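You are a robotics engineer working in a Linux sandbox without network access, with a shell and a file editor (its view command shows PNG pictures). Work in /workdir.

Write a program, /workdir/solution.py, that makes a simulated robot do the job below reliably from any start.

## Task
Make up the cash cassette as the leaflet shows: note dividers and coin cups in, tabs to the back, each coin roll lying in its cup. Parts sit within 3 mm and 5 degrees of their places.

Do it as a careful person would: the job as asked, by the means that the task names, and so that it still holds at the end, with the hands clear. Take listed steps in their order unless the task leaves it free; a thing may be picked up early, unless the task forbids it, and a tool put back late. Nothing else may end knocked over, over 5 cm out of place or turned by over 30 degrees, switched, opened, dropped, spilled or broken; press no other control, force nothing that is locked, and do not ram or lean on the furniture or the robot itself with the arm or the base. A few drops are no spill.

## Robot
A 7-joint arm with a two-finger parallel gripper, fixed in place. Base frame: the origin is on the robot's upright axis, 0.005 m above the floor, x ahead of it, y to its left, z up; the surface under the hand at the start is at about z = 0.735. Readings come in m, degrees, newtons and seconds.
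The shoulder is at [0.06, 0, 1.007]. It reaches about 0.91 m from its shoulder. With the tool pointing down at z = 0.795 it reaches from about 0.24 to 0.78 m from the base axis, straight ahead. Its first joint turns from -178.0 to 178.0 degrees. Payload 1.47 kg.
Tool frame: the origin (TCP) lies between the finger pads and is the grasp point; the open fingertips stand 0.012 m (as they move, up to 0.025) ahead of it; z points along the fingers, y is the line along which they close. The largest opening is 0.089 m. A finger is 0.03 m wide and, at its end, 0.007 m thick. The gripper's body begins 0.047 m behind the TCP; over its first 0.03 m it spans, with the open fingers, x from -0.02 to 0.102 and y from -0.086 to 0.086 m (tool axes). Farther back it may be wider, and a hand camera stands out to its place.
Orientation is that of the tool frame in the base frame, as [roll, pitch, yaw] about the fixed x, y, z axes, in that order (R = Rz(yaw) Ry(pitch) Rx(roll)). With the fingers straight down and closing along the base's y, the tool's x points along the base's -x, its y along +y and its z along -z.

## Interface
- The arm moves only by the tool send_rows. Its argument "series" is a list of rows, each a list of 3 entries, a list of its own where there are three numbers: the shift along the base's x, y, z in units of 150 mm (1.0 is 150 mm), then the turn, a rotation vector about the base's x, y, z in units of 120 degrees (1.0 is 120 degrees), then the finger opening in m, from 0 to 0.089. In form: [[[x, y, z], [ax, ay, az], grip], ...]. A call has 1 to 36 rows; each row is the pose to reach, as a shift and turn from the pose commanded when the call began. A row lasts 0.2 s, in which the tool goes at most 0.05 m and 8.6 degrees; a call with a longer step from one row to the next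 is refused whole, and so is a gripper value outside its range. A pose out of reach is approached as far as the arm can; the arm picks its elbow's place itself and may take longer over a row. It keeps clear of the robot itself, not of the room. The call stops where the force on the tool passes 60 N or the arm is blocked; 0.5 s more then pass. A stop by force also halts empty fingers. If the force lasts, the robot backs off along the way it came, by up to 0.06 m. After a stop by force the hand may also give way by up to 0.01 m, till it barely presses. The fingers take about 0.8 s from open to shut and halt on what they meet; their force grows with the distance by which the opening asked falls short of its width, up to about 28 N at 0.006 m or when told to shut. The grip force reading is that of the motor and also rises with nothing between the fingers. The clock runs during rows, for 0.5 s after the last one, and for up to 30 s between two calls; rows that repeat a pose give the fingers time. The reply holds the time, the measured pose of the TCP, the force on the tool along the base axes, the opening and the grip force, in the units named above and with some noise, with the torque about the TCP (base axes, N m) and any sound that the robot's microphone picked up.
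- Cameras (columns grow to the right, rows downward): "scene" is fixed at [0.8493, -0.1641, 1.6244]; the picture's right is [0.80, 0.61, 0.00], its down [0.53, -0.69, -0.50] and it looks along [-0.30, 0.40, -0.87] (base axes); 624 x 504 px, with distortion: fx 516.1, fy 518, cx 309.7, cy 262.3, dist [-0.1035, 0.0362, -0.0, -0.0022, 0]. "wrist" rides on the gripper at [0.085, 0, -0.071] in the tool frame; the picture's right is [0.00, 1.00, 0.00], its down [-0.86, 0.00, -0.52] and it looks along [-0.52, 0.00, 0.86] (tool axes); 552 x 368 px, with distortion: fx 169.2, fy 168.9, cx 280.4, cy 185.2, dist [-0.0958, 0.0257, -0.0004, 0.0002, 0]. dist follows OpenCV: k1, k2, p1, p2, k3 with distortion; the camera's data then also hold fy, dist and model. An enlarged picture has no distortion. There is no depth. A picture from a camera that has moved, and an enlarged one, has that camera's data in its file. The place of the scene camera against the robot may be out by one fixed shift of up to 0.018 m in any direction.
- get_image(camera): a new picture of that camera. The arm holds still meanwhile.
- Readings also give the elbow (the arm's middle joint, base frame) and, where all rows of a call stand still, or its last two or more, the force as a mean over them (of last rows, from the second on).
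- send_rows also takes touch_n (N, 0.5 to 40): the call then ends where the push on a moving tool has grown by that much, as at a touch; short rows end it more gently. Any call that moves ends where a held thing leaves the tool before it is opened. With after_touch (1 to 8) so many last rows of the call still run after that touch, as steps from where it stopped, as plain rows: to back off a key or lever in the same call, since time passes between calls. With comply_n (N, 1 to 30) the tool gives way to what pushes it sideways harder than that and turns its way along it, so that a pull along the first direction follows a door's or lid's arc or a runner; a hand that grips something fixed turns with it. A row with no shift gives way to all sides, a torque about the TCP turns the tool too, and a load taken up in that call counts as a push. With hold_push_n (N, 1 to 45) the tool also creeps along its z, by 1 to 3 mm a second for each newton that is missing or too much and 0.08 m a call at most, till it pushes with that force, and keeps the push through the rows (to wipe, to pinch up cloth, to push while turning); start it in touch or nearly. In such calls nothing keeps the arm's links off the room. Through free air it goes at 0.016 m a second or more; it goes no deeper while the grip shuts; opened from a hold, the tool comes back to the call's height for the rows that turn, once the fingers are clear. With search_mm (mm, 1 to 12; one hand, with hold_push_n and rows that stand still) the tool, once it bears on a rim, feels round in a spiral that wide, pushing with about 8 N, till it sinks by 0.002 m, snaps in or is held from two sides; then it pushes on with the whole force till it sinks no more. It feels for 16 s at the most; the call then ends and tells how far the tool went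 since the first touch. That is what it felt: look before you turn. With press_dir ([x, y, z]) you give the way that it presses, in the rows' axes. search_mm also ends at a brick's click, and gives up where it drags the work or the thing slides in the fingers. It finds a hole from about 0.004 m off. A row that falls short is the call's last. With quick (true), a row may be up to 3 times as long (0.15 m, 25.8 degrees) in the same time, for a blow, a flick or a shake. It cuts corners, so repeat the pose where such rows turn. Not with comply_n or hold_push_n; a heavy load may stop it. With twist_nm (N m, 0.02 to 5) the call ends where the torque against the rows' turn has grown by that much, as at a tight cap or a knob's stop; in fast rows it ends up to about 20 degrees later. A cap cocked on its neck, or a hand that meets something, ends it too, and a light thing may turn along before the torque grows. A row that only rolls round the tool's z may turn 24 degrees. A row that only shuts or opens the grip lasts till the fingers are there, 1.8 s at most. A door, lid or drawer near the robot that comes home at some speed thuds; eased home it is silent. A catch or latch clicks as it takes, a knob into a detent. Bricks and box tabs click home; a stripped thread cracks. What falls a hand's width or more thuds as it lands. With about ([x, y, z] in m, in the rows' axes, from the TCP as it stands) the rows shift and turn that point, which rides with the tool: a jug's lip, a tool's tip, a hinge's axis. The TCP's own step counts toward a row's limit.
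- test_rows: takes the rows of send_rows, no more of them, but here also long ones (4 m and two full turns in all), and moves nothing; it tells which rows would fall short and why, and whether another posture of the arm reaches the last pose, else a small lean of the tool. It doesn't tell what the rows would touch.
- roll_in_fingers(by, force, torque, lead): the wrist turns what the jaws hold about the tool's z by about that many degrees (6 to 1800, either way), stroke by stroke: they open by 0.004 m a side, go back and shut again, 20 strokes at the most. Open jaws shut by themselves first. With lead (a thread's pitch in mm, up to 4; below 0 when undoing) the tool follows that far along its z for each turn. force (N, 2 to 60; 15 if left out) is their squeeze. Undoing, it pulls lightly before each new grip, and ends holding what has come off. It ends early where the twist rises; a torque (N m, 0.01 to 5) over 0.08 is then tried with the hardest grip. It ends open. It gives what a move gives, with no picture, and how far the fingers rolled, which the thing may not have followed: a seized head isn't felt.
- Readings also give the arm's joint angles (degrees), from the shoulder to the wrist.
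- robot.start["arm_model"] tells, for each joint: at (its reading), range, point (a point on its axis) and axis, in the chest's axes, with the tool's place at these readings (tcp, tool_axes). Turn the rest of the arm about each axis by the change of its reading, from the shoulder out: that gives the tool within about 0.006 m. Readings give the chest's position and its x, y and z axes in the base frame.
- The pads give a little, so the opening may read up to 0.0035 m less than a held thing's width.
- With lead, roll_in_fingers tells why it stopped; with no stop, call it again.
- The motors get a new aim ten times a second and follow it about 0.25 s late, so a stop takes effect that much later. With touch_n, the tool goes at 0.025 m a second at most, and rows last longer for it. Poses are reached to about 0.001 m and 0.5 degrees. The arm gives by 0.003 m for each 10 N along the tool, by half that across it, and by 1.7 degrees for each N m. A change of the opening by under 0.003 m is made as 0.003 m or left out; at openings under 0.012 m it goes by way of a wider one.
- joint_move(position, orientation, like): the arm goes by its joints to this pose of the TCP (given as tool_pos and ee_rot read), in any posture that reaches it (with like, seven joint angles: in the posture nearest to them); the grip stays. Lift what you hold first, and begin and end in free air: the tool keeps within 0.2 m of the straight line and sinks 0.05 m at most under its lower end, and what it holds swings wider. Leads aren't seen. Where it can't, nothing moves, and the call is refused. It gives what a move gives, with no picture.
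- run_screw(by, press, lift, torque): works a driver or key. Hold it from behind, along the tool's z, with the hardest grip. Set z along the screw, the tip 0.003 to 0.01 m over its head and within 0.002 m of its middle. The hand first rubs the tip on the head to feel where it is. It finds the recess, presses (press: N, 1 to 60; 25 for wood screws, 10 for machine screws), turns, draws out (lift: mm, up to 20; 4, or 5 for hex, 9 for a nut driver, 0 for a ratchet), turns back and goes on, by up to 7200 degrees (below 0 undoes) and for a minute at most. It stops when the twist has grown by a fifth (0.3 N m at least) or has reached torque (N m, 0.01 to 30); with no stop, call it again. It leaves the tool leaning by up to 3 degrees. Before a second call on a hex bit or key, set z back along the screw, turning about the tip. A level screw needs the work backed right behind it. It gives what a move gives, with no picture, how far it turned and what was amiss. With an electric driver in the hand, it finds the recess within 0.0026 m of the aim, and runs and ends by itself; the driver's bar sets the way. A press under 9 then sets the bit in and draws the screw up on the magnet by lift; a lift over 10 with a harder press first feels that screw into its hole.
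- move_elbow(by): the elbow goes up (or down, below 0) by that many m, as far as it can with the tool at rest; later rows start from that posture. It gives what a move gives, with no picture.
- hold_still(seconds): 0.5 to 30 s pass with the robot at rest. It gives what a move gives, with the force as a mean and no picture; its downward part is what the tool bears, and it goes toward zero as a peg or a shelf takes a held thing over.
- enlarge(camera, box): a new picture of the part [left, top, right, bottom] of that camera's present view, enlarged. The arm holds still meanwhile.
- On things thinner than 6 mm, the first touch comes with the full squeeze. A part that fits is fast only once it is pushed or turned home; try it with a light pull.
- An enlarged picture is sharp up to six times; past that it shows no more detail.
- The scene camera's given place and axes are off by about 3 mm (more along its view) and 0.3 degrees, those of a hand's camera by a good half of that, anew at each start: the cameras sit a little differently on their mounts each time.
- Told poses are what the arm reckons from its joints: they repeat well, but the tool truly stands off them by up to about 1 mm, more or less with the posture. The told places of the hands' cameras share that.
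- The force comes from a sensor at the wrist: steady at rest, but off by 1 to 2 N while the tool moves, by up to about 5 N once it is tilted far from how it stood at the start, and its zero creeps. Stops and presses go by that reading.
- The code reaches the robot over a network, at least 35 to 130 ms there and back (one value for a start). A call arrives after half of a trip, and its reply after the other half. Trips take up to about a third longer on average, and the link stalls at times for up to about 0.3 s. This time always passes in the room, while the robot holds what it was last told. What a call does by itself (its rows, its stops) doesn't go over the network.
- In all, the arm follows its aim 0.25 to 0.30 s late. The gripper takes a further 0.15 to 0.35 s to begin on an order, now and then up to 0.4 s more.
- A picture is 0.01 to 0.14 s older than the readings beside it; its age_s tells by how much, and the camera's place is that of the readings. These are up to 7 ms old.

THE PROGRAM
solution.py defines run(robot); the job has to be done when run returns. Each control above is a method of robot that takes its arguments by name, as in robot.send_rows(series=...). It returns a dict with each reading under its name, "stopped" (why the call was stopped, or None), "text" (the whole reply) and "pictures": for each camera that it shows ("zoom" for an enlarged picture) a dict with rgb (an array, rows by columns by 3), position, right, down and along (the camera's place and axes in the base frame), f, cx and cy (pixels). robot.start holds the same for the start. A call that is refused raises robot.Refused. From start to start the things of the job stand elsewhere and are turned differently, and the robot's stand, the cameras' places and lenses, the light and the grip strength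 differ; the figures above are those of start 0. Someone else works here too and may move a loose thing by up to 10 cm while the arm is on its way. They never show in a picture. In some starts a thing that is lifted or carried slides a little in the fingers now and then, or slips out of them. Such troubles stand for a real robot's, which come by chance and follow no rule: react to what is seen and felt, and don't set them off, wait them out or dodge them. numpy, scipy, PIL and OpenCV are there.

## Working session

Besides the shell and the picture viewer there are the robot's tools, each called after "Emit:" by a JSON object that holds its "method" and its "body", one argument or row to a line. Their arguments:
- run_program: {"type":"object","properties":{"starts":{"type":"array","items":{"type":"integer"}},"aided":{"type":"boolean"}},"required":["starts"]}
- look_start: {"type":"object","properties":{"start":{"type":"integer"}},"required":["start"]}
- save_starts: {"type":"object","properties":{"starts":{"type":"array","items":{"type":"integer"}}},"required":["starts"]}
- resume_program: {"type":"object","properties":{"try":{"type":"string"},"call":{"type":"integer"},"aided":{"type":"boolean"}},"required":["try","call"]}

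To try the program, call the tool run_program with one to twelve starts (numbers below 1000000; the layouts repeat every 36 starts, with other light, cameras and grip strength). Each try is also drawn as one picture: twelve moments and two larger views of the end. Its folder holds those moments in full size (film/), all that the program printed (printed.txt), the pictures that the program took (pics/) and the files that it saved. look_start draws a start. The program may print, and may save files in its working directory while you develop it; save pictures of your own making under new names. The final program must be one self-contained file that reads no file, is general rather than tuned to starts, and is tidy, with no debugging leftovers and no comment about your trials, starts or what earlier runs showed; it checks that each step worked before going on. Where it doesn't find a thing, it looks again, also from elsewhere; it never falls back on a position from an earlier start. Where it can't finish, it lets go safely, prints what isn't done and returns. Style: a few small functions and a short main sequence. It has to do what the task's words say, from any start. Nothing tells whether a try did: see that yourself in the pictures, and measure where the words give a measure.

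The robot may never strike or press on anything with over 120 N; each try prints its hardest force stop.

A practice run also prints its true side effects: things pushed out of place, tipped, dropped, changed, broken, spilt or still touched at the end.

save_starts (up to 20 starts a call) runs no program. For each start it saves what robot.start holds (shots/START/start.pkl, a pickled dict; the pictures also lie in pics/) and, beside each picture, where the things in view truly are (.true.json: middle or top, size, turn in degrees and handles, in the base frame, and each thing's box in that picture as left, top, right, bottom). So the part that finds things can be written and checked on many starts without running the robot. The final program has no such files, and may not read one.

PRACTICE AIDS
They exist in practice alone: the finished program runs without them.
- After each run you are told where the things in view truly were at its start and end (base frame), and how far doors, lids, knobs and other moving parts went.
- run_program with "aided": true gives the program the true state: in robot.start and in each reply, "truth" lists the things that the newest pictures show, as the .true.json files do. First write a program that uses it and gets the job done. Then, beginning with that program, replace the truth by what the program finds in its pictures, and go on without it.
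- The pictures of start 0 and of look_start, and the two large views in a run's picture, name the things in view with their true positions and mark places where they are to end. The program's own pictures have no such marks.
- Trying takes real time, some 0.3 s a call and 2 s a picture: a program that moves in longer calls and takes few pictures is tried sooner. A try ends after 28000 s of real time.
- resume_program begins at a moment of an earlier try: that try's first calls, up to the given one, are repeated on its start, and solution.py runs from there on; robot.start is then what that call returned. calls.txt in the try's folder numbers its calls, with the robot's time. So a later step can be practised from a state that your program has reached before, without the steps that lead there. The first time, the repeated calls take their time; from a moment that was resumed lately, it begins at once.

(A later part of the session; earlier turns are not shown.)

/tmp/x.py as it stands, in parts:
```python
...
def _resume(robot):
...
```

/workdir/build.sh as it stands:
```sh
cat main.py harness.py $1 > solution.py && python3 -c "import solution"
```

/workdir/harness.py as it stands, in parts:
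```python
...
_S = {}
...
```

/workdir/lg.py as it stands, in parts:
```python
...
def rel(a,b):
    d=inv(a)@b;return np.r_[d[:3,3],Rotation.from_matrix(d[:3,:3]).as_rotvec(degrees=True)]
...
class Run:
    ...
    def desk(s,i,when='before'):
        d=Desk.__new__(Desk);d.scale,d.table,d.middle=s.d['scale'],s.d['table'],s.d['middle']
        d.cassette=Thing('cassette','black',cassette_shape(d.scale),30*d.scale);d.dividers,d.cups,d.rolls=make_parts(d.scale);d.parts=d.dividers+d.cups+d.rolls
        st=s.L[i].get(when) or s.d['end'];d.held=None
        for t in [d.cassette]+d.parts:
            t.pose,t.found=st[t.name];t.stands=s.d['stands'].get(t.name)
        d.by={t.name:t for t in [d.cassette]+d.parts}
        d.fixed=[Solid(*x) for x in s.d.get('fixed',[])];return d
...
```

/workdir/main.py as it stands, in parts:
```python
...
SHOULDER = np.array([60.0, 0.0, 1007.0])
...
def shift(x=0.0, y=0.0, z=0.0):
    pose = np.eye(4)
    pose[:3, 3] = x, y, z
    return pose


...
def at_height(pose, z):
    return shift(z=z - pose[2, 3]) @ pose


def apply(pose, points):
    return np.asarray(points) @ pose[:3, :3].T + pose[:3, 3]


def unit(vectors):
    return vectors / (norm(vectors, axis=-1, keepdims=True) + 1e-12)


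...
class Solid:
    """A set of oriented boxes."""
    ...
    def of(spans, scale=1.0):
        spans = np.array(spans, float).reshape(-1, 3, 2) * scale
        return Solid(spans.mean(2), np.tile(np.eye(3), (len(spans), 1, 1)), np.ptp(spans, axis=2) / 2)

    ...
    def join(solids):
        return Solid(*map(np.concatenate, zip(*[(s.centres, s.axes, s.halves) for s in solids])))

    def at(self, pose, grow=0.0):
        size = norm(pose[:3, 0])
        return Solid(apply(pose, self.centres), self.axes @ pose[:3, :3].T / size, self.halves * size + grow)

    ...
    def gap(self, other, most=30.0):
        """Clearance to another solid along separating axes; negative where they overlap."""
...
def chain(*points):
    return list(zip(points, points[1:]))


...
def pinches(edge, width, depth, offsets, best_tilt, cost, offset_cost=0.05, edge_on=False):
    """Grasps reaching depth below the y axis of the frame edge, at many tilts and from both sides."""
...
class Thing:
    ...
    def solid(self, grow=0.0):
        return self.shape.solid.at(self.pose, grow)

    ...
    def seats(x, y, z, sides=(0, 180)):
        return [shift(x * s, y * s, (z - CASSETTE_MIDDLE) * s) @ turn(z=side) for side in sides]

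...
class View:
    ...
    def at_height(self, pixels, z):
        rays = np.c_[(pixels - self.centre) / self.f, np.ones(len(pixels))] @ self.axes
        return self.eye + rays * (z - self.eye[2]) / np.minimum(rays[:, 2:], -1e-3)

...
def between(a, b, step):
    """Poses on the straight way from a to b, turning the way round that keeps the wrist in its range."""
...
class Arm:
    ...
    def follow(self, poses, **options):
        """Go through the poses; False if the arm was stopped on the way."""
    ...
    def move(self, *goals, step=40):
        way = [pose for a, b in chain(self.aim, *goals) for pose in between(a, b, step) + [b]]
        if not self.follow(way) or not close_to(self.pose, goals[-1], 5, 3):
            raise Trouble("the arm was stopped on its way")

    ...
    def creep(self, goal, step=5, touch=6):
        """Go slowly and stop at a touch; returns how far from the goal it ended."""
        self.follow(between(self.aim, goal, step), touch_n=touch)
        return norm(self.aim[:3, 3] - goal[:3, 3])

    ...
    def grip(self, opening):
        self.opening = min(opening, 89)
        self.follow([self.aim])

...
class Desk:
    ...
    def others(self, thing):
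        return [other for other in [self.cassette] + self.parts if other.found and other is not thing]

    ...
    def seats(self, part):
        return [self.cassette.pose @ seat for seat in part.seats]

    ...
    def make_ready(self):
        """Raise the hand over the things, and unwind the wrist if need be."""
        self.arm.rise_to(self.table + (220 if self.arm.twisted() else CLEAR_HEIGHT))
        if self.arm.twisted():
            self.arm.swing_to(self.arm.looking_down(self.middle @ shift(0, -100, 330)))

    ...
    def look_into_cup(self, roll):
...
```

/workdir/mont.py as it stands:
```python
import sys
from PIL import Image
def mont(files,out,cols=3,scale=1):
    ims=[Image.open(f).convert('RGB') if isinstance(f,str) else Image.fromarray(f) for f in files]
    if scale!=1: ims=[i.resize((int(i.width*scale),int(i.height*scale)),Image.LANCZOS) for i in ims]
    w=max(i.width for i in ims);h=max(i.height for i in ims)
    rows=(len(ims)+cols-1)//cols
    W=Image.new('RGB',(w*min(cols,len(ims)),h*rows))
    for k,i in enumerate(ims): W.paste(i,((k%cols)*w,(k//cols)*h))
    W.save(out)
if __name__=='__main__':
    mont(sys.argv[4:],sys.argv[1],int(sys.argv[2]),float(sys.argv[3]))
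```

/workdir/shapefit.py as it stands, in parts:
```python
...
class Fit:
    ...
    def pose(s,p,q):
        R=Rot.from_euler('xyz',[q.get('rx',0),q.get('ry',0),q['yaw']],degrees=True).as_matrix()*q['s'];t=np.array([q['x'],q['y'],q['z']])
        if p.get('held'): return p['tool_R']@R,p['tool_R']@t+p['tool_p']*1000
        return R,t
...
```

```bash
cd /workdir && sed -n 840,1300p main.py
```

```text
                           for tip in (0, 90, -90) for slot in slots for side in (0, 180)]
        for part in self.cups + self.rolls:
            part.stands = [at_height(cup.pose, self.table + part.rest) @ turn(z=side)
                           for side in (0, 90, -90, 180) for cup in self.cups if cup.found]

    def others(self, thing):
        return [other for other in [self.cassette] + self.parts if other.found and other is not thing]

    def obstacles(self, but=None):
        return Solid.join(self.fixed + [other.solid() for other in self.others(but)])

    def seats(self, part):
        return [self.cassette.pose @ seat for seat in part.seats]

    def near_seat(self, part, mm, degrees):
        return any(close_to(part.pose, seat, mm, degrees) for seat in self.seats(part))

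    def seated(self, part):
        x, y, z = apply(inv(self.seats(part)[0]), part.pose[:3, 3])
        return part.found and self.near_seat(part, 4, 5) and np.hypot(x, y) < (2.2 if part in self.rolls else 3)

    def in_cup(self, part, pose):
        return part in self.rolls and (abs(apply(inv(self.seats(part)[0]), pose[:3, 3])) < (25, 30, 12)).all()

    def behind_leaflet(self, pose):
        x, y, _ = apply(inv(self.leaflet), pose[:3, 3])
        return y > 20 and abs(x) < 200 + y / 3

    def note(self, thing, match):
        """Take over a fair match. The cassette takes along what sits in it."""
        thing.found = match.fair()
        if thing.found:
            riders = [part for part in self.parts if thing is self.cassette and self.near_seat(part, 20, 20)]
            for part in riders:
                part.pose = match.pose @ inv(thing.pose) @ part.pose
            thing.pose = match.pose

    def match(self, thing, pose, views, freedom, **options):
        shape, others = thing.shape, self.others(thing)
        for part in filter(self.seated, self.parts if thing is self.cassette else []):
            shape = shape.plus(part.shape, part.seats[0])
            others.remove(part)
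        pose, support = fit(shape, pose, views, freedom, [other.solid(0.7) for other in others], **options)
        if thing is self.cassette:
            return Match(pose, support, 1.0)
        body = shape.solid.at(pose)
        room = min(body.gap(self.cassette.solid(), 0), body.corners()[:, 2].min() - self.table)
        if self.in_cup(thing, pose) or self.behind_leaflet(pose):
            return Match(pose)
        return Match(shape.tidy(pose), support * ramp(room, -8, -4), prominence(thing, pose, views, others))

    def rematch(self, thing, pose, views, freedom=RESTING, search=ABOUT_Z, **options):
        """A match right at this pose, unless one a little way off is clearly better."""
        near, far = (self.match(thing, pose, views, freedom, searches=[search] * count, **options) for count in (0, 2))
        return far if far.merit() > 1.05 * near.merit() else near

    def best_match(self, thing, guesses, views, freedom):
        """Try the guesses and their lookalikes till one is beyond doubt."""
        best = Match(thing.pose)
        for guess in guesses:
            best = max(best, *(self.match(thing, guess @ change, views, freedom, searches=[ABOUT_Z] * 2)
                               for change in thing.shape.lookalikes))
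            if best.sure():
                break
        return best

    def patch(self, thing, view):
        """The thing's colour in a picture, but for where other things account for it."""
        alike = [other.solid(2) for other in self.others(thing) if other.resembles(thing)]
        return view.likeness(thing.colour) * ~view.silhouette(Solid.join([view.hand] + alike))

    def guesses(self, thing, views):
        """Upright poses on the patches of the thing's colour, the likeliest first."""
        found = [guess for view in views
                 for guess in upright_guesses(thing.shape, view, self.patch(thing, view), self.table + thing.rest)]
        return [pose for pose, _ in sorted(found, key=lambda guess: -guess[1])[:8]]

    def match_tumbled(self, part, near, views):
        """The best match in any orientation."""
        screens = [other.solid() for other in self.others(part)]
        patches = [self.patch(part, view) - np.where(view.silhouette(Solid.join([view.hand] + screens)), 0.15, 0.4)
                   for view in views]
        guesses = tumbled_guesses(part.shape, views, np.float32(patches), near[:3, 3], self.table)
        guesses += [shift(z=6) @ near @ turn(x, y) for x, y in ((0, 0), (12, 0), (-12, 0), (0, 20), (0, -20))]
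        searches = [ABOUT_Y, ABOUT_X, ABOUT_Z] * 2
        return max(self.match(part, guess, views, LOOSE, axes=guess[:3, :3], searches=searches) for guess in guesses)

    def track(self, views, but):
        """Follow the things that all the views show, and note which of them are gone."""
        for thing in [self.cassette] + [part for part in self.parts if part.found and not self.near_seat(part, 25, 20)]:
            if thing is but or not thing.found:
                continue
            blockers = [other.solid() for other in self.others(thing)]
            outlines = [apply(thing.pose, thing.shape.edges(apply(inv(thing.pose), view.eye))[0]) for view in views]
            shown = min(view.shows(points, blockers).mean() for view, points in zip(views, outlines))
            if shown > (0.2 if thing is self.cassette else 0.7):
                match = self.match(thing, thing.pose, views, RESTING)
                self.note(thing, match if match.sure() else self.rematch(thing, thing.pose, views))

    def make_ready(self):
        """Raise the hand over the things, and unwind the wrist if need be."""
        self.arm.rise_to(self.table + (220 if self.arm.twisted() else CLEAR_HEIGHT))
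        if self.arm.twisted():
            self.arm.swing_to(self.arm.looking_down(self.middle @ shift(0, -100, 330)))

    def overview(self):
        self.arm.opening = 89
        ahead = shift(*SHOULDER[:2], self.middle[2, 3]) @ turn(z=bearing(self.middle[:3, 3] - SHOULDER) - 90)
        spots = (-300, 400), (-150, 620), (170, 620), (320, 400)
        return [self.arm.look_from(ahead @ shift(x, y, 350)) for x, y in spots]

    def look_at(self, pose, aside, beyond):
        """A close picture of a place, from as near the spot asked for as the arm and the leaflet allow."""
        self.make_ready()
        self.arm.opening = 89
        for y in sorted(range(-400, 200, 10), key=lambda y: abs(y - beyond)):
            lean = np.clip(-np.degrees(np.arctan2(y, 240)) - 16, -35, 15)
            eye = at_height(facing_out(pose[:3, 3]), self.table + 240) @ shift(aside, y) @ turn(x=lean)
            if in_reach(self.arm.looking_down(eye), margin=25) and (inv(self.leaflet) @ eye)[1, 3] < -50:
                return self.arm.look_from(eye)
        raise Hopeless("it is out of reach")

    def examine(self, thing, guess):
        """Look for a thing from two sides of a guess, and from two more if that leaves a doubt."""
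        freedom = RESTING if thing is self.cassette else LOOSE
        views = [self.look_at(guess, aside, -70) for aside in (-90, 90)]
        self.track(views, but=thing)
        match = max(self.match(thing, guess, views, freedom), self.best_match(thing, [guess], views, freedom))
        if not match.sure():
            views += [self.look_at(guess, 0, beyond) for beyond in (70, -170)]
            guesses = [match.pose] + self.guesses(thing, views)
            match = self.best_match(thing, guesses, views, freedom)
            for near in [guess] + guesses[:2]:
                if not match.sure() and thing is not self.cassette:
                    match = max(match, self.match_tumbled(thing, near, views))
        self.note(thing, match)
        return thing.found

    def look_into_cup(self, roll):
        view = self.look_at(self.seats(roll)[0], 0, 0)
        self.track([view], but=roll)
        pose = roll_in_cup(roll.shape, self.seats(roll)[0], view, 51 * self.scale)
        roll.found = self.cassette.found and pose is not None
        if roll.found:
            roll.pose = pose
        return roll.found

    def locate(self, thing):
        """Look for a thing where it was, and failing that wherever an overview shows its colour."""
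        return (self.in_cup(thing, thing.pose) and self.look_into_cup(thing)
                or self.examine(thing, thing.pose)
                or thing in self.rolls and self.look_into_cup(thing)
                or any(self.examine(thing, guess) for guess in self.guesses(thing, self.overview())[:3]))

    def inspect(self, part):
        """Measure a part from close by, and find whatever else has turned out to be moved."""
        if not self.cassette.found:
            self.locate(self.cassette)
        expected = self.others(part)
        self.locate(part)
        for thing in expected:
            if not thing.found:
                self.locate(thing)
        for thing in (self.cassette, part):
            if not thing.found:
                raise Hopeless(f"the {thing.name} is not in sight")


# ---------------------------------------------------------------- planning

@dataclass
class Plan:
    """How to take a part and where to; drop is how far over its goal the fingers have to let go."""
    grasp: Grasp
    opening: float
    goal: np.ndarray
    drop: float
    cost: float


def release_opening(grasp):
    return max(12.5, grasp.width + 3.4)


def least_lift(solids, obstacles, margin, heights):
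    """The first of the heights at which all the solids clear the obstacles, or None."""
    moving = Solid.join(solids)
    return next((h for h in heights if moving.at(shift(z=h)).gap(obstacles, margin + 1) >= margin), None)


def plan_move(desk, part, start, goals):
    """The plan whose grasp has the most room both at the start and at one of the goals, or None."""
    best, others = None, desk.obstacles(but=part)
    everything = Solid.join([others, part.shape.solid.at(start)])
    drops = np.arange(0.5, 26 if part in desk.rolls else 7)
    for grasp, goal in itertools.product(sorted(part.grasps, key=lambda grasp: grasp.cost), goals):
        if best and grasp.cost >= best.cost:
            break
        if not (in_reach(start @ grasp.tool) and in_reach(goal @ grasp.tool)):
            continue
        openings = np.clip(grasp.width + np.array([4, 6, 9, 12, 16]), 12.5, 89)
        room, opening = max((hand_solid(o).at(start @ grasp.tool).gap(everything, 6), o) for o in openings)
        if room > -2:
            drop = least_lift([hand_solid(release_opening(grasp)).at(goal @ grasp.tool)], others, 1, drops)
            cost = np.inf if drop is None else grasp.cost + (6 - room) ** 2 / 5 + drop / 5
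            if cost < (best.cost if best else np.inf):
                best = Plan(grasp, opening, goal, drop, cost)
    return best


def plan_step(desk, part):
    """A move to the part's seat or, failing that, to a free stand from which there is one."""
    plan = plan_move(desk, part, part.pose, desk.seats(part))
    others = Solid.join([other.solid() for other in desk.others(part)])
    for stand in part.stands:
        if not plan and part.shape.solid.at(stand).gap(others) > 8:
            plan = plan_move(desk, part, part.pose, [stand])
            plan = plan if plan and plan_move(desk, part, stand, desk.seats(part)) else None
    if not plan:
        raise Hopeless("there is no room to grasp it")
    return plan


# ---------------------------------------------------------------- the job

def travel(arm, desk, stops, load=None):
    """Go up, over everything by way of the stops, and stay above the last one."""
    moving = Solid.join([hand_solid(arm.opening or round(arm.width))] + ([load] if load else []))
    level = [at_height(pose, desk.table) for pose in (arm.aim, *stops)]
    swept = [moving.at(pose) for a, b in chain(*level) for pose in [a] + between(a, b, 20)]
    height = desk.table + (least_lift(swept, desk.obstacles(), 12, range(30 if load else CLEAR_HEIGHT, 250, 5)) or 250)
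    way = [at_height(pose, height) for pose in level]
    if arm.aim[2, 3] < height:
        arm.move(way[0], step=12 if load else 40)
    arm.move(*way[1:], step=28 if load else 40)


def check_hold(arm, grasp):
    if not grasp.width - min(3.5, 0.6 * grasp.width) < arm.width < grasp.width + 3:
        raise Trouble("it is not between the fingers")


def check_unmoved(arm, desk, part, grasp):
    views = [arm.picture(NEAR)]
    if grasp.edge_on:
        match = desk.match(part, part.pose, views, ACROSS, axes=arm.pose[:3, :3])
    else:
        match = desk.rematch(part, part.pose, views)
    if not (match.prominence > 0.2 if grasp.edge_on else match.fair()) or not close_to(match.pose, part.pose, 3, 4):
        raise Trouble("it has been moved")


def pick(arm, desk, part, plan):
    """Come down to just above the part, see that it is still there, grip it and draw it out."""
    tool = part.pose @ plan.grasp.tool
    way_out = unit([0, 0, 1] - tool[2, 1] * tool[:3, 1])
    hover = shift(*way_out * (plan.grasp.depth + 8)) @ tool
    desk.make_ready()
    arm.opening = plan.opening
    travel(arm, desk, [hover])
    blocked = arm.creep(hover) > 3
    check_unmoved(arm, desk, part, plan.grasp)
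    if blocked or arm.creep(tool, step=3) > 3:
        raise Trouble("the fingers met something on the way down")
    arm.grip(0)
    check_hold(arm, plan.grasp)
    part.found = False
    arm.move(hover, step=10)


def take_aim(arm, desk, part, plan):
    """See how the part sits in the fingers and where the cassette is; returns the tool's aim for the goal."""
    check_hold(arm, plan.grasp)
    view, goal, pose = arm.picture(NEAR), plan.goal, arm.pose @ inv(plan.grasp.tool)
    if plan.grasp.edge_on or part in desk.rolls:
        pose = desk.match(part, pose, [view], ACROSS, axes=arm.pose[:3, :3]).pose
    else:
        pose = desk.rematch(part, pose, [view], HELD, ABOUT_Y, axes=arm.pose[:3, :3]).pose
    if any(close_to(goal, seat, 20, 20) for seat in desk.seats(part)):
        view.hand = Solid.join([view.hand, part.shape.solid.at(pose, 0.7)])
        desk.note(desk.cassette, desk.rematch(desk.cassette, desk.cassette.pose, [view]))
        goal = min(desk.seats(part), key=lambda seat: norm(turn_between(seat, plan.goal)))
    return goal @ inv(pose) @ arm.aim


def lower(arm, aim, slack, slotted):
    """Go down, and on after a touch that only guides the part; True if it got within slack of the aim."""
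    for attempt in range(4 if slotted else 3):
        before, short = arm.aim[2, 3] - aim[2, 3], arm.creep(at_height(arm.aim, aim[2, 3]), step=2.5)
        if short < slack:
            return True
        if before - short < 1:
            if not slotted or short > 22:
                break
            arm.feel_for_slot()
            slotted = False
    return False


def lower_into(arm, desk, part, plan, forward):
    aim, above = shift(*-forward * desk.cassette.pose[:3, 1]) @ take_aim(arm, desk, part, plan), arm.aim[2, 3]
    if not desk.cassette.found:
        return False
    arm.move(at_height(aim, above))
    if lower(arm, shift(z=plan.drop) @ aim, max(3, 7 - plan.drop), part in desk.dividers):
        return True
    arm.rise_to(above)
    return False


def carry(arm, desk, part, plan):
    """Take the part to the plan's goal, or back to where it was if it doesn't go in there."""
    origin, load = part.pose @ plan.grasp.tool, part.shape.solid.at(inv(plan.grasp.tool))
    stops = [plan.goal @ plan.grasp.tool]
    if part in desk.rolls:
        stops.insert(0, shift(*-115 * desk.cassette.pose[:3, 1]) @ stops[0])
    travel(arm, desk, stops, load)
    entry = least_lift([part.shape.solid.at(plan.goal)], desk.obstacles(), 3, range(0, 90, 2)) or 0
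    arm.creep(shift(z=max(entry, plan.drop) + 5) @ stops[-1])
    if not any(lower_into(arm, desk, part, plan, y) for y in ((0.7, 3.5, 6) if plan.grasp.edge_on else (0, 0))):
        travel(arm, desk, stops[:-1] + [origin], load)
        lower(arm, origin, 7, part in desk.dividers)
        arm.grip(release_opening(plan.grasp))
        raise Trouble("it does not go in")
    check_hold(arm, plan.grasp)
    arm.grip(release_opening(plan.grasp))
    part.pose, part.found = plan.goal, True


def let_go(arm, desk):
    """Lower whatever is in the fingers till it rests on something, and open them."""
    if not arm.opening:
        if arm.width > 1:
            arm.creep(at_height(arm.aim, desk.table + 20), step=2)
        arm.grip(max(arm.width + 6, 12.5))


def move_part(arm, desk, part):
    plan = plan_step(desk, part)
    try:
        pick(arm, desk, part, plan)
        carry(arm, desk, part, plan)
    finally:
        let_go(arm, desk)
        if not part.found:
            part.pose = at_height(arm.pose @ inv(plan.grasp.tool), part.pose[2, 3])


def centre_roll(arm, desk, roll):
    """Bring a roll to the middle of its cup under the shut fingertips. Sideways it goes half as far as they do."""
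    seat = desk.seats(roll)[0]
    x, y, _ = apply(inv(seat), roll.pose[:3, 3])
    touches = sorted(pinches(seat @ shift(0.8 * x, y, roll.shape.half[0]), 0, 0, (0,), 0, 0), key=lambda grasp: grasp.cost)
    top = next((touch.tool for touch in touches if in_reach(touch.tool, margin=5)), None)
    if top is None:
        raise Hopeless("it is out of reach")
    desk.make_ready()
    arm.grip(0)
    travel(arm, desk, [top])
    arm.creep(shift(z=8) @ top)
    if not 0.5 < arm.creep(shift(z=-5) @ top, step=1, touch=3) < 9:
        raise Trouble("it does not lie flat in its cup")
    pressed = shift(z=-1) @ arm.aim
    rolled = shift(*seat[:3, :3] @ [-1.8 * x, -y, 0]) @ pressed
    arm.move(pressed, rolled, shift(z=5) @ rolled, step=1.5)


def install(arm, desk, part, attempts=5):
    """Look at the part and move it, till it is seen to sit in its place."""
    for attempt in range(attempts + 1):
        try:
            desk.inspect(part)
            if desk.seated(part) or attempt == attempts:
                return
            (centre_roll if desk.in_cup(part, part.pose) else move_part)(arm, desk, part)
        except Hopeless as trouble:
            return print(f"{part.name}: {trouble}")
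        except (Trouble, arm.robot.Refused) as trouble:
            print(f"{part.name}: {trouble}")


def run(robot):
    arm = Arm(robot)
    try:
        desk = Desk(arm)
    except (Trouble, robot.Refused) as trouble:
        return print(f"Nothing is done: {trouble}")
    cup_of = dict(zip(desk.rolls, desk.cups))
    for part in desk.parts * 2:
        if not desk.seated(part) and (part not in cup_of or desk.seated(cup_of[part])):
            install(arm, desk, part)
    arm.rise_to(desk.table + 220)
    left = [part.name for part in desk.parts if not desk.seated(part)]
    print("Not done: " + ", ".join(left) if left else "The cassette is made up.")
```

```bash
cd /workdir && cat harness.py && echo ------- && cat x3.py && echo ------- && cat mkstate.py && echo ------ && cat sm.py && echo ----- && cat t14.py && echo ---- && cat ed.py && cat pl.py && cat lg.py
```

```text
# ======================= dev harness
import pickle, time, traceback
np.set_printoptions(precision=1, suppress=True, linewidth=220)
_LOG = []
_S = {}
def _rel(a, b):
    d = inv(a) @ b
    return np.r_[d[:3, 3], Rotation.from_matrix(d[:3, :3]).as_rotvec(degrees=True)]
def _state():
    d = _S.get("desk")
    if d is None or not hasattr(d, "parts"): return None
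    return {t.name: (None if t.pose is None else t.pose.copy(), t.found) for t in [d.cassette] + d.parts}
class _Robot:
    def __init__(s, r): s.r = r; s.start = r.start; s.Refused = r.Refused; s.n = 0
    def __getattr__(s, k):
        def f(**kw):
            s.n += 1
            if _LOG and "after" not in _LOG[-1]: _LOG[-1]["after"] = _state()
            r = getattr(s.r, k)(**kw); s.last = r
            if "tool_pos" in r:
                _S["clock"] = r["clock"]
                print(f"  #{s.n} {k} n={len(kw.get('series', []))} {'T' if 'touch_n' in kw else ''} t={r['clock']} p={np.array(r['tool_pos'])*1000} F={r['contact_force']} M={r['ft_torque']} g={r['gripper_width']*1000:.1f} q={np.round(r['joint angles']).astype(int)}", r["stopped"] or "")
                extra = [l for l in r["text"].splitlines() if any(w in l.lower() for w in ("sound", "reach", "thud", "left", "slip", "click", "heard"))]
                if extra: print("    TEXT", extra)
            return r
        return f
def _wrap(owner, name, before=None, after=None):
    old = owner[name] if isinstance(owner, dict) else getattr(owner, name)
    def new(*a, **k):
        b = before(*a, **k) if before else None
        r = old(*a, **k)
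        if after: after(r, b, *a, **k)
        return r
    if isinstance(owner, dict): owner[name] = new
    else: setattr(owner, name, new)
def _pic(v, b, arm, *a):
    p = dict(arm.robot.last["pictures"]["zoom"]); p["png"] = cv2.imencode(".png", p.pop("rgb"))[1]
    d = _S.get("desk")
    _LOG.append(dict(pic=p, pose=arm.pose, aim=arm.aim, width=arm.width, corr=arm.correction, truth=arm.robot.last.get("truth"), before=_state(),
                     call=arm.robot.n, part=_S.get("part"), clock=_S.get("clock")))
    print(f"  #{arm.robot.n} PIC {len(_LOG)-1} pose-aim {np.r_[arm.pose[:3,3]-arm.aim[:3,3], turn_between(arm.aim, arm.pose)]}")
_wrap(Arm, "picture", after=_pic)
_wrap(Desk, "__init__", before=lambda d, *a: _S.update(desk=d), after=lambda r, b, d, *a: print("DESK", d.scale, d.table, d.arm.correction[:3, 3], d.arm.light.grey, d.arm.light.table, "missing", [p.name for p in d.parts if not p.found]))
def _ms(m): return f"{m.support:.2f}/{m.prominence:.2f}"
def _note(d, thing, m):
    if not hasattr(d, "fixed"): return
    e = _rel(thing.pose, m.pose)
    if not _S.get("tracking"): print(f"      note {thing.name} {_ms(m)} {e}", "LOST" * (not m.fair()), "UNSURE" * (not m.sure()))
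    elif not m.sure() or abs(e).max() > 2 or thing.name == "cassette": print(f"      track {thing.name} {_ms(m)} {e}", "LOST" * (not m.fair()))
_wrap(Desk, "note", before=_note)
def _match(m, b, d, thing, pose, views, freedom, **k):
    if len(views) == 1 and thing is not d.cassette:
        print(f"      {'hover' if thing.found else 'held'} {_ms(m)} {_rel(pose, m.pose)}"); _LOG[-1]["match"] = (thing.name, pose, m.pose)
_wrap(Desk, "match", after=_match)
_wrap(Desk, "match_tumbled", after=lambda m, b, d, p, *a: print(f"      tumbled {p.name} {_ms(m)} {_rel(d.middle, m.pose)}"))
_wrap(Desk, "examine", before=lambda d, t, g: (print(f"  EXAMINE {t.name} {_rel(d.middle, g)}"), _S.setdefault("exam", []).append((len(_LOG), t.name, g))))
_wrap(Desk, "track", before=lambda *a, **k: _S.update(tracking=1), after=lambda *a, **k: _S.update(tracking=0))
def _plan(p, b, d, part, *a, **k):
    t = p.grasp.tool
    print(f"  PLAN {part.name} at {(inv(d.middle) @ part.pose)[:3, 3]} to {(inv(d.middle) @ p.goal)[:3, 3]} tcp {t[:3, 3]} z {np.round(t[:3, 2], 2).tolist()} w {p.grasp.width:.1f} open {p.opening:.1f} drop {p.drop} cost {p.cost:.1f}")
_wrap(globals(), "plan_step", after=_plan)
_wrap(globals(), "install", before=lambda a, d, p: (_S.update(part=p.name), print("== ", p.name, _S.get("clock"))),
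      after=lambda r, b, a, d, p: print("RESULT", p.name, d.seated(p), min((_rel(s, p.pose) for s in d.seats(p)), key=norm) if p.found else None))
_wrap(Arm, "follow", after=lambda r, b, arm, *a, **k: r and print(f"        err {np.r_[arm.pose[:3,3]-arm.aim[:3,3], turn_between(arm.aim, arm.pose)]}"))
_W = {'2 euro':'two euro','1 euro':'one euro','50 cent':'fifty cent','20 cent':'twenty cent','10 cent':'ten cent','5 cent':'five cent','2 cent':'two cent','1 cent':'one cent'}
def _incup(r, b, d, p):
    T = {t["name"]: np.array(t["centre"]) * 1000 for t in d.arm.robot.last.get("truth") or []}; n = _W[p.name[:-5]]
    true = (T[n + " coin roll"] - T[n + " coin cup"]) @ d.cassette.pose[:3, :2] if n + " coin roll" in T and n + " coin cup" in T else None
    print("INCUP", p.name, r, _rel(d.seats(p)[0], p.pose)[:2], "true", true)
_wrap(Desk, "look_into_cup", after=_incup)
def _truth(arm, word): return [(t["name"], t["centre"], t["yaw"], t["tilt"]) for t in arm.robot.last.get("truth") or [] if word in t["name"]]
_run = run
def run(robot):
    t = time.process_time()
    try: _run(_Robot(robot))
    except Exception: print("CRASH", traceback.format_exc())
    d = _S.get("desk")
    pickle.dump(dict(log=_LOG, end=_state(), exam=_S.get("exam"), stands={p.name: p.stands for p in getattr(d, "parts", [])}, **{k: getattr(d, k, None) for k in ("scale", "table", "middle")}, light=vars(d.arm.light) if d else None, fixed=[(x.centres, x.axes, x.halves) for x in getattr(d, "fixed", [])]), open("log.pkl", "wb"))
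    print("END cpu", round(time.process_time() - t), "clock", _S.get("clock"))
    print("\n" * 3000)
-------
def _nudge(arm, desk, roll, tx, ty, press, amp):
    seat = desk.seats(roll)[0]
    x, y, _ = apply(inv(seat), roll.pose[:3, 3])
    touch = min(pinches(shift(z=roll.shape.half[0]), 0, 0, (0,), 0, 0), key=lambda g: g.cost).tool
    top = seat @ shift(x, y) @ touch
    desk.make_ready(); arm.grip(0); arm.move(shift(z=60) @ top, shift(z=8) @ top)
    s = arm.creep(shift(z=-5) @ top, step=1, touch=3); z = s - 5 - press
    P = lambda: apply(inv(seat), arm.pose[:3, 3])
    arm.move(seat @ shift(x, y, z) @ touch); p0 = P(); f0 = arm.robot.last["contact_force"]
    n = int(abs(x - tx) * 2.5 / amp) + 2
    way = [seat @ shift(u, amp * (-1) ** k, z) @ touch for k, u in enumerate(np.linspace(x, tx, n))]
    arm.move(*way, seat @ shift(tx, ty, z) @ touch, step=2); p1 = P(); f1 = arm.robot.last["contact_force"]
    arm.move(shift(z=10) @ arm.aim, step=2)
    desk.look_into_cup(roll); x2 = apply(inv(seat), roll.pose[:3, 3])[:2]
    print(f"EXP {roll.name[:5]} press {press} amp {amp}: {x:.1f},{y:.1f} -> {tx},{ty} got {x2} | F {f0[2]} {f1} d", p1 - p0)
def _exp(robot):
    arm, desk = _resume(robot)
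    for roll in (desk.rolls[3], desk.rolls[2], desk.rolls[7], desk.rolls[0]):
        _S["part"] = roll.name; desk.look_into_cup(roll)
        for press, amp in ((3, 2), (3, 4)):
            for tx, ty in ((0, 0), (-3, 2), (0, 0)):
                _nudge(arm, desk, roll, tx, ty, press, amp)
_run = _exp
-------
# mkstate.py RUN_start picidx -> state.py with _resume(robot) giving (arm, desk); resume at the call printed
from lg import *
import base64
R=Run(sys.argv[1]);i=int(sys.argv[2]);e=R.L[i]
S=dict(st=e['before'],corr=e['corr'],mount=inv(e['pose'])@camera_pose(e['pic']),first=next(x['before'] for x in R.L if x['before']),**{k:R.d[k] for k in('scale','table','middle','light')})
open('state.py','w').write(f'''
import base64
def _resume(robot):
    S = pickle.loads(base64.b64decode({base64.b64encode(pickle.dumps(S))!r}))
    arm = Arm.__new__(Arm); arm.robot, arm.correction, arm.light, arm.mount = robot, S["corr"], Light(), S["mount"]; vars(arm.light).update(S["light"])
    arm.read(robot.start); arm.aim, arm.opening = arm.pose, 89
    arm.swing_to(at_height(arm.pose, S["table"] + 230))
    def measure(d):
        d.scale, d.table, d.middle = S["scale"], S["table"], S["middle"]
        d.cassette = Thing("cassette", "black", cassette_shape(d.scale), 30 * d.scale, pose=S["st"]["cassette"][0], found=True); return []
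    def sort(d, views):
        for t in d.parts: t.pose, t.found = S["first"][t.name]
    Desk.measure_cassette, Desk.sort_parts = measure, sort
    d = Desk(arm)
    for t in d.parts: t.pose, t.found = S["st"][t.name]
    return arm, d
''');print('resume at call',e['call']-1)
------
import sys,glob,re
for f in sorted(glob.glob(f'runs/{sys.argv[1]}*/printed.txt')):
    print('#####',f[5:-12]);part='';ev=[];pic=0
    for l in open(f):
        l=l.strip()
        if l.startswith('=='): part=l[3:].rsplit(' ',1)[0].strip();ev=[]
        elif ' PIC ' in l: pic=l.split()[2]
        elif l.startswith('TEXT'): ev.append(f'[{call}]'+('SLIP' if 'left the tool' in l else re.sub(r'.*\(row \d+: ','',l)[:34]))
        elif l.startswith('#'):
            call=l.split()[0]
            if 'stopped' in l and 'left the' not in l: ev.append(f'[{call}]'+('touch' if 'as was asked' in l else l[l.index('stopped'):][:50]))
        elif 'LOST' in l or 'UNSURE' in l and not re.search(r' 0\.(7|6[5-9])',l[:l.index('/')]): ev.append(f'p{pic} '+('lost ' if 'LOST' in l else 'unsure ')+l[:l.index('[')-1].replace(part,'it'))
        elif l.startswith(('held','hover')):
            v=[float(x) for x in re.findall(r'-?\d+\.\d*',l)]
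            if v[0]<.6 and not(l.startswith('held') and 'cup' not in part) or max(map(abs,v[2:]))>2.5: ev.append(f'p{pic} '+re.sub(' +',' ',l))
        elif l.startswith('INCUP'): ev.append(re.sub(' +',' ',l[len(part)+7:]).replace('True ','').replace('[ ','[').replace(' true ','t'))
        elif l.startswith('RESULT'):
            if ev or 'True' not in l: print(' ',part if 'True' in l else re.sub(' +',' ',l[7:]),'|','; '.join(ev)[:int(sys.argv[2]) if len(sys.argv)>2 else 400])
            ev=[]
        elif part and l.startswith(part+':'): ev.append(l[len(part)+2:][:26].upper())
        elif l.startswith(('CRASH','Not done','END','FINAL','The cassette')) or l.startswith('DESK') and '[]' not in l: print(' ',l[:150],*ev);ev=[]
-----
from lg import *
def slid(shape, pose, view):
    line = apply(pose, grid((0,), np.arange(-130, 90, 0.5), (-35,)))
    pixels = view.project(line[view.shows(line, [])|True]); pixels=np.clip(pixels.round().astype(int),0,view.size-1)
    teal = view.likeness("teal", pixels) - 0.4*ramp(view.hsv[2,pixels[:,1],pixels[:,0]],.15,.3)
    c = [shift(z=-z) @ pose @ shift(y=y) for z, y in grid(range(-2, 28), np.arange(-6, 6.1, .5))]
    return max(c, key=lambda c: teal[np.isfinite(shape.solid.at(c).depth(line, view.eye))].sum())
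for r in sorted(glob.glob('runs/01[023]_*')):
    R=Run(r[5:]);o=[]
    for i,e in enumerate(R.L):
        m=e.get('match')
        if m and 'divider' in m[0] and 2<e['width']<6:
            d=R.desk(i);p=d.by[m[0]];v=R.view(i)
            z=rel(m[1],slid(p.shape,m[1],v))
            o.append(f'{np.degrees(np.arccos(-e["pose"][2,2])):.0f}° y{z[1]:.1f} z{z[2]:.0f}')
    print(r[5:],*o[:6],sep=' | ')
----
class Ed:
    def __init__(s,f='main.py'): s.f=f;s.s=open(f).read()
    def __call__(s,a,b):
        assert s.s.count(a)>=1,a
        s.s=s.s.replace(a,b);open(s.f,'w').write(s.s)
    def span(s,a,z,b):
        i=s.s.index(a);j=s.s.index(z,i) if z else len(s.s);s.s=s.s[:i]+b+s.s[j:];open(s.f,'w').write(s.s)
# pl.py RUN_start a b : compact log between calls a..b
import sys,glob,re
f=sorted(glob.glob(f'runs/*{sys.argv[1]}'))[-1]+'/printed.txt';a,b=map(int,sys.argv[2:4]);n=0
for l in open(f):
    l=l.strip();m=re.match(r'#(\d+)',l)
    if m: n=int(m[1])
    if a<=n<=b and l and not l.startswith('err'):
        l=re.sub(r'pose-aim.*','',l).replace('send_rows ','');l=re.sub(r'stopped in row (\d+): the force on the tool changed.*',r'TOUCH r\1',l)
        if 'q' not in sys.argv[4:]: l=re.sub(r' q=\[[^\]]*\]','',l)
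        if 'M' not in sys.argv[4:]: l=re.sub(r' M=\[[^\]]*\]','',l)
        print(re.sub(' +',' ',l).replace(', ',' ')[:200])
from main import *
import main,pickle,glob,sys,time
from mont import mont
np.set_printoptions(precision=1,suppress=True,linewidth=220)
def rel(a,b):
    d=inv(a)@b;return np.r_[d[:3,3],Rotation.from_matrix(d[:3,:3]).as_rotvec(degrees=True)]
def draw(v,items,k=2):
    im=cv2.resize(np.clip(v.rgb*1.3,0,255).astype(np.uint8),None,fx=k,fy=k,interpolation=cv2.INTER_CUBIC)
    items=[(s,q) for s,q in items if q is not None]
    for sh,pose in items:
        P,_=sh.edges(apply(inv(pose),v.eye));P=apply(pose,P);P=P[v.shows(P,[s.solid.at(q) for s,q in items if q is not pose])]
        for x,y in (v.project(P)+.5)*k-.5: im[int(round(y)),int(round(x))]=(255,0,255)
    return im
class Run:
    def __init__(s,name):
        s.dir=sorted(glob.glob(f'runs/*{name}'))[-1];s.d=pickle.load(open(s.dir+'/log.pkl','rb'));s.L=s.d['log']
        s.light=Light();vars(s.light).update(s.d['light'])
    def view(s,i):
        e=s.L[i];p=dict(e['pic']);p['rgb']=cv2.imdecode(p['png'],1)
        return View(p,camera_pose(p)@e['corr'],hand_solid(round(e['width'])).at(e['pose'],.5),s.light)
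    def desk(s,i,when='before'):
        d=Desk.__new__(Desk);d.scale,d.table,d.middle=s.d['scale'],s.d['table'],s.d['middle']
        d.cassette=Thing('cassette','black',cassette_shape(d.scale),30*d.scale);d.dividers,d.cups,d.rolls=make_parts(d.scale);d.parts=d.dividers+d.cups+d.rolls
        st=s.L[i].get(when) or s.d['end'];d.held=None
        for t in [d.cassette]+d.parts:
            t.pose,t.found=st[t.name];t.stands=s.d['stands'].get(t.name)
        d.by={t.name:t for t in [d.cassette]+d.parts}
        d.fixed=[Solid(*x) for x in s.d.get('fixed',[])];return d
    def show(s,idx,cols=3,k=1,over=True,out='v/a.png'):
        ims=[]
        for i in idx:
            d=s.desk(i,'after');m=s.L[i].get('match');im=draw(s.view(i),[(t.shape,t.pose) for t in d.others(None)]+([(d.by[m[0]].shape,m[2])] if m and not d.by[m[0]].found else []) if over else [],k)
            cv2.putText(im,f"{i} #{s.L[i]['call']}",(3,14),0,.5,(255,255,0));ims.append(im)
        mont(ims,out,cols)
    def truth(s,i,word):
        return [(t['name'],t['centre'],t['yaw'],t['tilt'],t['foot_top_z']) for t in s.L[i]['truth'] if word in t['name']]
if __name__=='__main__':
    Run(sys.argv[1]).show([int(a) for a in sys.argv[2].split(',')],*[eval(a) for a in sys.argv[3:]])
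```

View /workdir/start0/pics/000_scene.png

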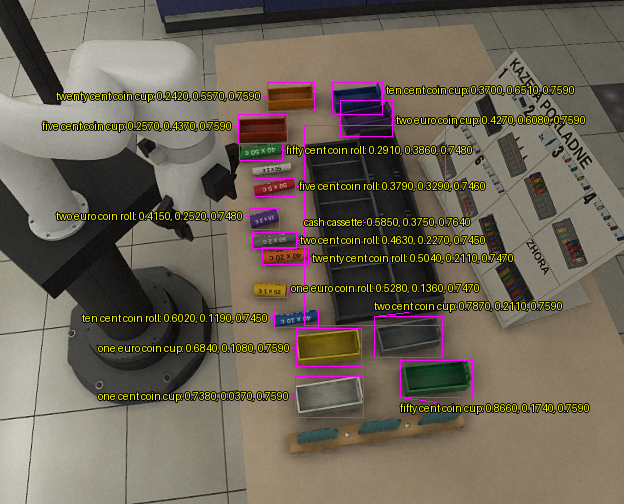

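```bash
cd /workdir && cp main.py main_v3.py && cat kin.py | head -60 && cat > t15.py <<'E'
from lg import *
for r in sorted(glob.glob('runs/01[23]_*')):
    R=Run(r[5:]);i=next(k for k,e in enumerate(R.L) if e['before']);d=R.desk(i)
    things=Solid.join([d.fixed[0]]+d.fixed[2:]+[t.solid() for t in d.others(None)])
    P=[p.pose[:3,3] for p in d.parts]
    sp=[at_height(shift(*(a+b)/2),d.table) for a,b in itertools.combinations_with_replacement(P,2)]
    post=Solid.of([(-1,1,-1,1,5,10)])
    g=np.array([post.at(s).gap(things,90) for s in sp]);o=[]
    for k in np.argsort(-g):
        if all(norm(sp[k][:3,3]-sp[j][:3,3])>50 for j in o): o.append(k)
    print(r[5:],' '.join(f'{g[k]:.0f}@({rel(d.middle,sp[k])[0]:.0f},{rel(d.middle,sp[k])[1]:.0f};r{norm(sp[k][:2,3]-SHOULDER[:2]):.0f})' for k in o[:5]),'| div',[(int(rel(d.middle,p.pose)[0]),int(rel(d.middle,p.pose)[1]),int(norm(p.pose[:2,3]-SHOULDER[:2]))) for p in d.dividers[::2]])
E
OMP_NUM_THREADS=1 python3 t15.py
```

```text
from lg import *
import dev,re
m=dev.start(0)['arm_model'];AT=np.array(m['at']);RG=np.array(m['range']);PT=np.array(m['point'])*1000+[0,0,1007];AX=unit(np.array(m['axis']))
T0=shift(*np.array(m['tcp'])*1000+[0,0,1007]);T0[:3,:3]=Rotation.from_matrix(np.array(m['tool_axes']).T).as_matrix()
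def fk(q):
    R=np.eye(3);t=np.zeros(3);ax=[];pt=[];Rs=Rotation.from_rotvec(AX*(q-AT)[:,None],degrees=True).as_matrix()
    for k in range(7):
        ax.append(R@AX[k]);pt.append(R@PT[k]+t)
        t=t+R@(PT[k]-Rs[k]@PT[k]);R=R@Rs[k]
    T=np.eye(4);T[:3,:3]=R;T[:3,3]=t;T=T@T0
    ax=np.array(ax);J=np.r_[np.cross(ax,T[:3,3]-np.array(pt)).T/1000,ax.T]
    return T,J
def ik(q,G,W=np.ones(7),n=12):
    q=np.array(q,float)
    for _ in range(n):
        T,J=fk(q);e=np.r_[(G-T)[:3,3]/1000,np.radians(turn_between(T,G))]
        if norm(e)<2e-4: break
        d=np.degrees(W*(J.T@np.linalg.solve(J*W@J.T+1e-5*np.eye(6),e)));d*=min(1,10/abs(d).max())
        q=np.clip(q+d,RG[:,0],RG[:,1])
    return q,norm(e)<3e-3
if __name__=='__main__':
    r=Run('008_start45');Q={}
    for l in open(r.dir+'/printed.txt'):
        x=re.match(r'\s+#(\d+) .* q=\[(.*?)\]',l)
        if x: Q[int(x[1])]=np.array(x[2].split(),float)
    for a,b in zip(r.L[:18],r.L[1:]):
        q=Q[a['call']-1]
        for p in between(a['aim'],b['aim'],20): q,ok=ik(q,p)
        print(b['call'],q.round(),Q[b['call']-1],ok)
012_start50 58@(338,-23;r756) 52@(-389,-114;r610) 47@(-287,-207;r481) 44@(-346,-55;r644) 39@(-104,-132;r514) | div [(418, -143, 714), (408, 45, 852)]
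012_start51 59@(353,-84;r738) 45@(352,-135;r700) 34@(29,-133;r532) 32@(212,-181;r574) 31@(171,-135;r589) | div [(425, -201, 710), (429, 1, 852)]
012_start52 35@(275,-62;r666) 25@(109,-131;r524) 24@(-68,-188;r426) 24@(229,-133;r581) 23@(161,-131;r547) | div [(425, -160, 692), (425, 54, 849)]
012_start53 38@(346,-66;r718) 35@(268,-49;r685) 31@(2,-133;r497) 30@(167,-145;r550) 29@(115,-131;r538) | div [(425, -175, 697), (428, 32, 846)]
012_start55 64@(-271,-102;r558) 46@(-325,-67;r610) 41@(-390,-50;r651) 41@(-65,-163;r473) 39@(74,-141;r524) | div [(420, -158, 707), (415, 32, 845)]
012_start56 68@(-285,-37;r622) 59@(336,-66;r739) 51@(186,-146;r586) 50@(-346,-77;r603) 40@(21,-137;r525) | div [(414, -190, 705), (411, 2, 840)]
012_start57 49@(287,-34;r726) 48@(364,-122;r711) 39@(84,-136;r532) 38@(-321,-87;r556) 36@(228,-117;r624) | div [(426, -203, 706), (446, -12, 846)]
012_start58 43@(254,-99;r652) 38@(-358,-97;r595) 35@(112,-168;r522) 33@(-268,-91;r569) 33@(63,-240;r436) | div [(409, -179, 696), (407, 17, 837)]
013_start55 64@(-271,-102;r558) 46@(-325,-67;r610) 41@(-389,-50;r651) 40@(-65,-164;r473) 39@(74,-141;r524) | div [(420, -157, 707), (415, 33, 845)]
013_start57 49@(287,-34;r726) 47@(364,-122;r711) 39@(84,-135;r533) 38@(-321,-87;r556) 36@(228,-117;r624) | div [(426, -202, 707), (445, -12, 846)]
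013_start58 43@(254,-99;r652) 38@(-358,-96;r596) 35@(112,-168;r522) 34@(-268,-91;r569) 32@(65,-241;r436) | div [(409, -178, 696), (407, 17, 837)]
013_start59 54@(375,-48;r731) 38@(246,-65;r638) 33@(173,-154;r524) 28@(-301,50;r668) 26@(-72,-121;r472) | div [(441, -151, 709), (447, 41, 846)]
013_start60 60@(-392,-51;r640) 56@(326,-66;r712) 52@(-331,-61;r607) 51@(179,-150;r558) 48@(-330,-8;r656) | div [(405, -178, 684), (409, 16, 827)]
013_start61 48@(-340,27;r674) 36@(358,1;r768) 34@(35,-146;r484) 31@(170,-127;r557) 31@(-35,-135;r479) | div [(420, -176, 683), (430, 17, 827)]
```

```bash
cd /workdir && cat > x3.py <<'E'
def _nudge(arm, desk, roll, tx, ty, press, amp, gap, over):
    seat = desk.seats(roll)[0]
    x, y, _ = apply(inv(seat), roll.pose[:3, 3])
    touch = min(pinches(shift(z=roll.shape.half[0]), gap, 0, (0,), 0, 0), key=lambda g: g.cost).tool
    top = seat @ shift(x, y) @ touch
    desk.make_ready(); arm.grip(gap); arm.move(shift(z=60) @ top, shift(z=8) @ top)
    s = arm.creep(shift(z=-7) @ top, step=1, touch=3); z = s - 7 - press
    P = lambda: apply(inv(seat), arm.pose[:3, 3])
    arm.follow([seat @ shift(x, y, z) @ touch]); p0 = P(); f0 = arm.robot.last["contact_force"]
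    n = int(abs(x - tx) * 2.5 / amp) + 2 if amp else 0
    pts = [(x, y)] + [(u, amp * (-1) ** k) for k, u in enumerate(np.linspace(x, tx, n))]
    pts.append(np.array([tx, ty]) + over * unit(np.array([tx, ty]) - pts[-1]))
    way = [seat @ shift(u, v, z) @ touch for u, v in pts]
    arm.follow([p for a, b in chain(*way) for p in between(a, b, 2) + [b]]); p1 = P(); f1 = arm.robot.last["contact_force"]
    arm.move(shift(z=12) @ arm.aim, step=2)
    desk.look_into_cup(roll); x2 = apply(inv(seat), roll.pose[:3, 3])[:2]
    print(f"EXP {roll.name[:5]} gap {gap} amp {amp}: {x:.1f},{y:.1f} -> {tx},{ty} got {x2} | z {s-7:.1f} F {f0[2]} {f1} d", p1 - p0)
def _exp(robot):
    arm, desk = _resume(robot)
    for k, gap, amp in ((3, 12.5, 0), (2, 12.5, 0), (0, 12.5, 0), (5, 12.5, 0), (5, 0, 4), (4, 0, 4), (6, 0, 4), (7, 0, 4)):
        roll = desk.rolls[k]; _S["part"] = roll.name; desk.look_into_cup(roll)
        for tx, ty in ((0, 0), (-3, 3), (0, 0), (3, 0), (0, 0)):
            _nudge(arm, desk, roll, tx, ty, 5, amp, gap, 1)
_run = _exp
E
cat state.py x3.py > /tmp/x.py; sh build.sh /tmp/x.py; ls runs | tail -5
```

```text
013_start60
013_start61
014_start58
015_start58
016_start58
```

Emit:
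{"method": "resume_program", "body": {
  "try": "013_start58",
  "call": 680,
  "aided": true
}}

```text
start 58: the program ran to its end; ended at 1791 s after 383 calls; force stops 0; side effects: none; picture: runs/017_start58/film.png
truly, at the start (base frame, m): cash cassette middle [0.64, 0.29, 0.775], turned -53.0 degrees; two euro coin cup middle [0.584, 0.559, 0.771], turned -52.0 degrees; two euro coin roll middle [0.451, 0.211, 0.761], turned -36.0 degrees; one euro coin cup middle [0.631, -0.034, 0.771], turned -70.0 degrees; one euro coin roll middle [0.528, 0.051, 0.759], turned -48.0 degrees; fifty cent coin cup middle [0.82, 0.023, 0.771], turned -51.0 degrees; fifty cent coin roll middle [0.374, 0.37, 0.76], turned -46.0 degrees; twenty cent coin cup middle [0.258, 0.507, 0.771], turned -42.0 degrees; twenty cent coin roll middle [0.547, 0.143, 0.759], turned -61.0 degrees; ten cent coin cup middle [0.44, 0.533, 0.771], turned -23.0 degrees; ten cent coin roll middle [0.594, 0.035, 0.758], turned -70.0 degrees; five cent coin cup middle [0.324, 0.424, 0.771], turned -71.0 degrees; five cent coin roll middle [0.419, 0.263, 0.758], turned -38.0 degrees; two cent coin cup middle [0.794, 0.089, 0.771], turned -52.0 degrees; two cent coin roll middle [0.444, 0.138, 0.757], turned -44.0 degrees; one cent coin cup middle [0.726, -0.062, 0.771], turned -56.0 degrees
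truly, at the end (base frame, m): cash cassette middle [0.64, 0.29, 0.775], turned -53.0 degrees; two euro coin cup middle [0.507, 0.411, 0.777], turned -53.0 degrees; two euro coin roll middle [0.506, 0.411, 0.771], turned -53.0 degrees; one euro coin cup middle [0.538, 0.37, 0.777], turned -53.0 degrees; one euro coin roll middle [0.537, 0.372, 0.77], turned -53.0 degrees; fifty cent coin cup middle [0.568, 0.33, 0.777], turned -53.0 degrees; fifty cent coin roll middle [0.568, 0.331, 0.77], turned -53.0 degrees; twenty cent coin cup middle [0.597, 0.29, 0.777], turned -53.0 degrees; twenty cent coin roll middle [0.598, 0.29, 0.769], turned -53.0 degrees; ten cent coin cup middle [0.627, 0.25, 0.777], turned -53.0 degrees; ten cent coin roll middle [0.629, 0.25, 0.768], turned -53.0 degrees; five cent coin cup middle [0.657, 0.209, 0.777], turned -53.0 degrees; five cent coin roll middle [0.659, 0.209, 0.769], turned -54.0 degrees; two cent coin cup middle [0.687, 0.169, 0.777], turned -53.0 degrees; two cent coin roll middle [0.686, 0.169, 0.767], turned -54.0 degrees; one cent coin cup middle [0.718, 0.13, 0.777], turned -53.0 degrees
```

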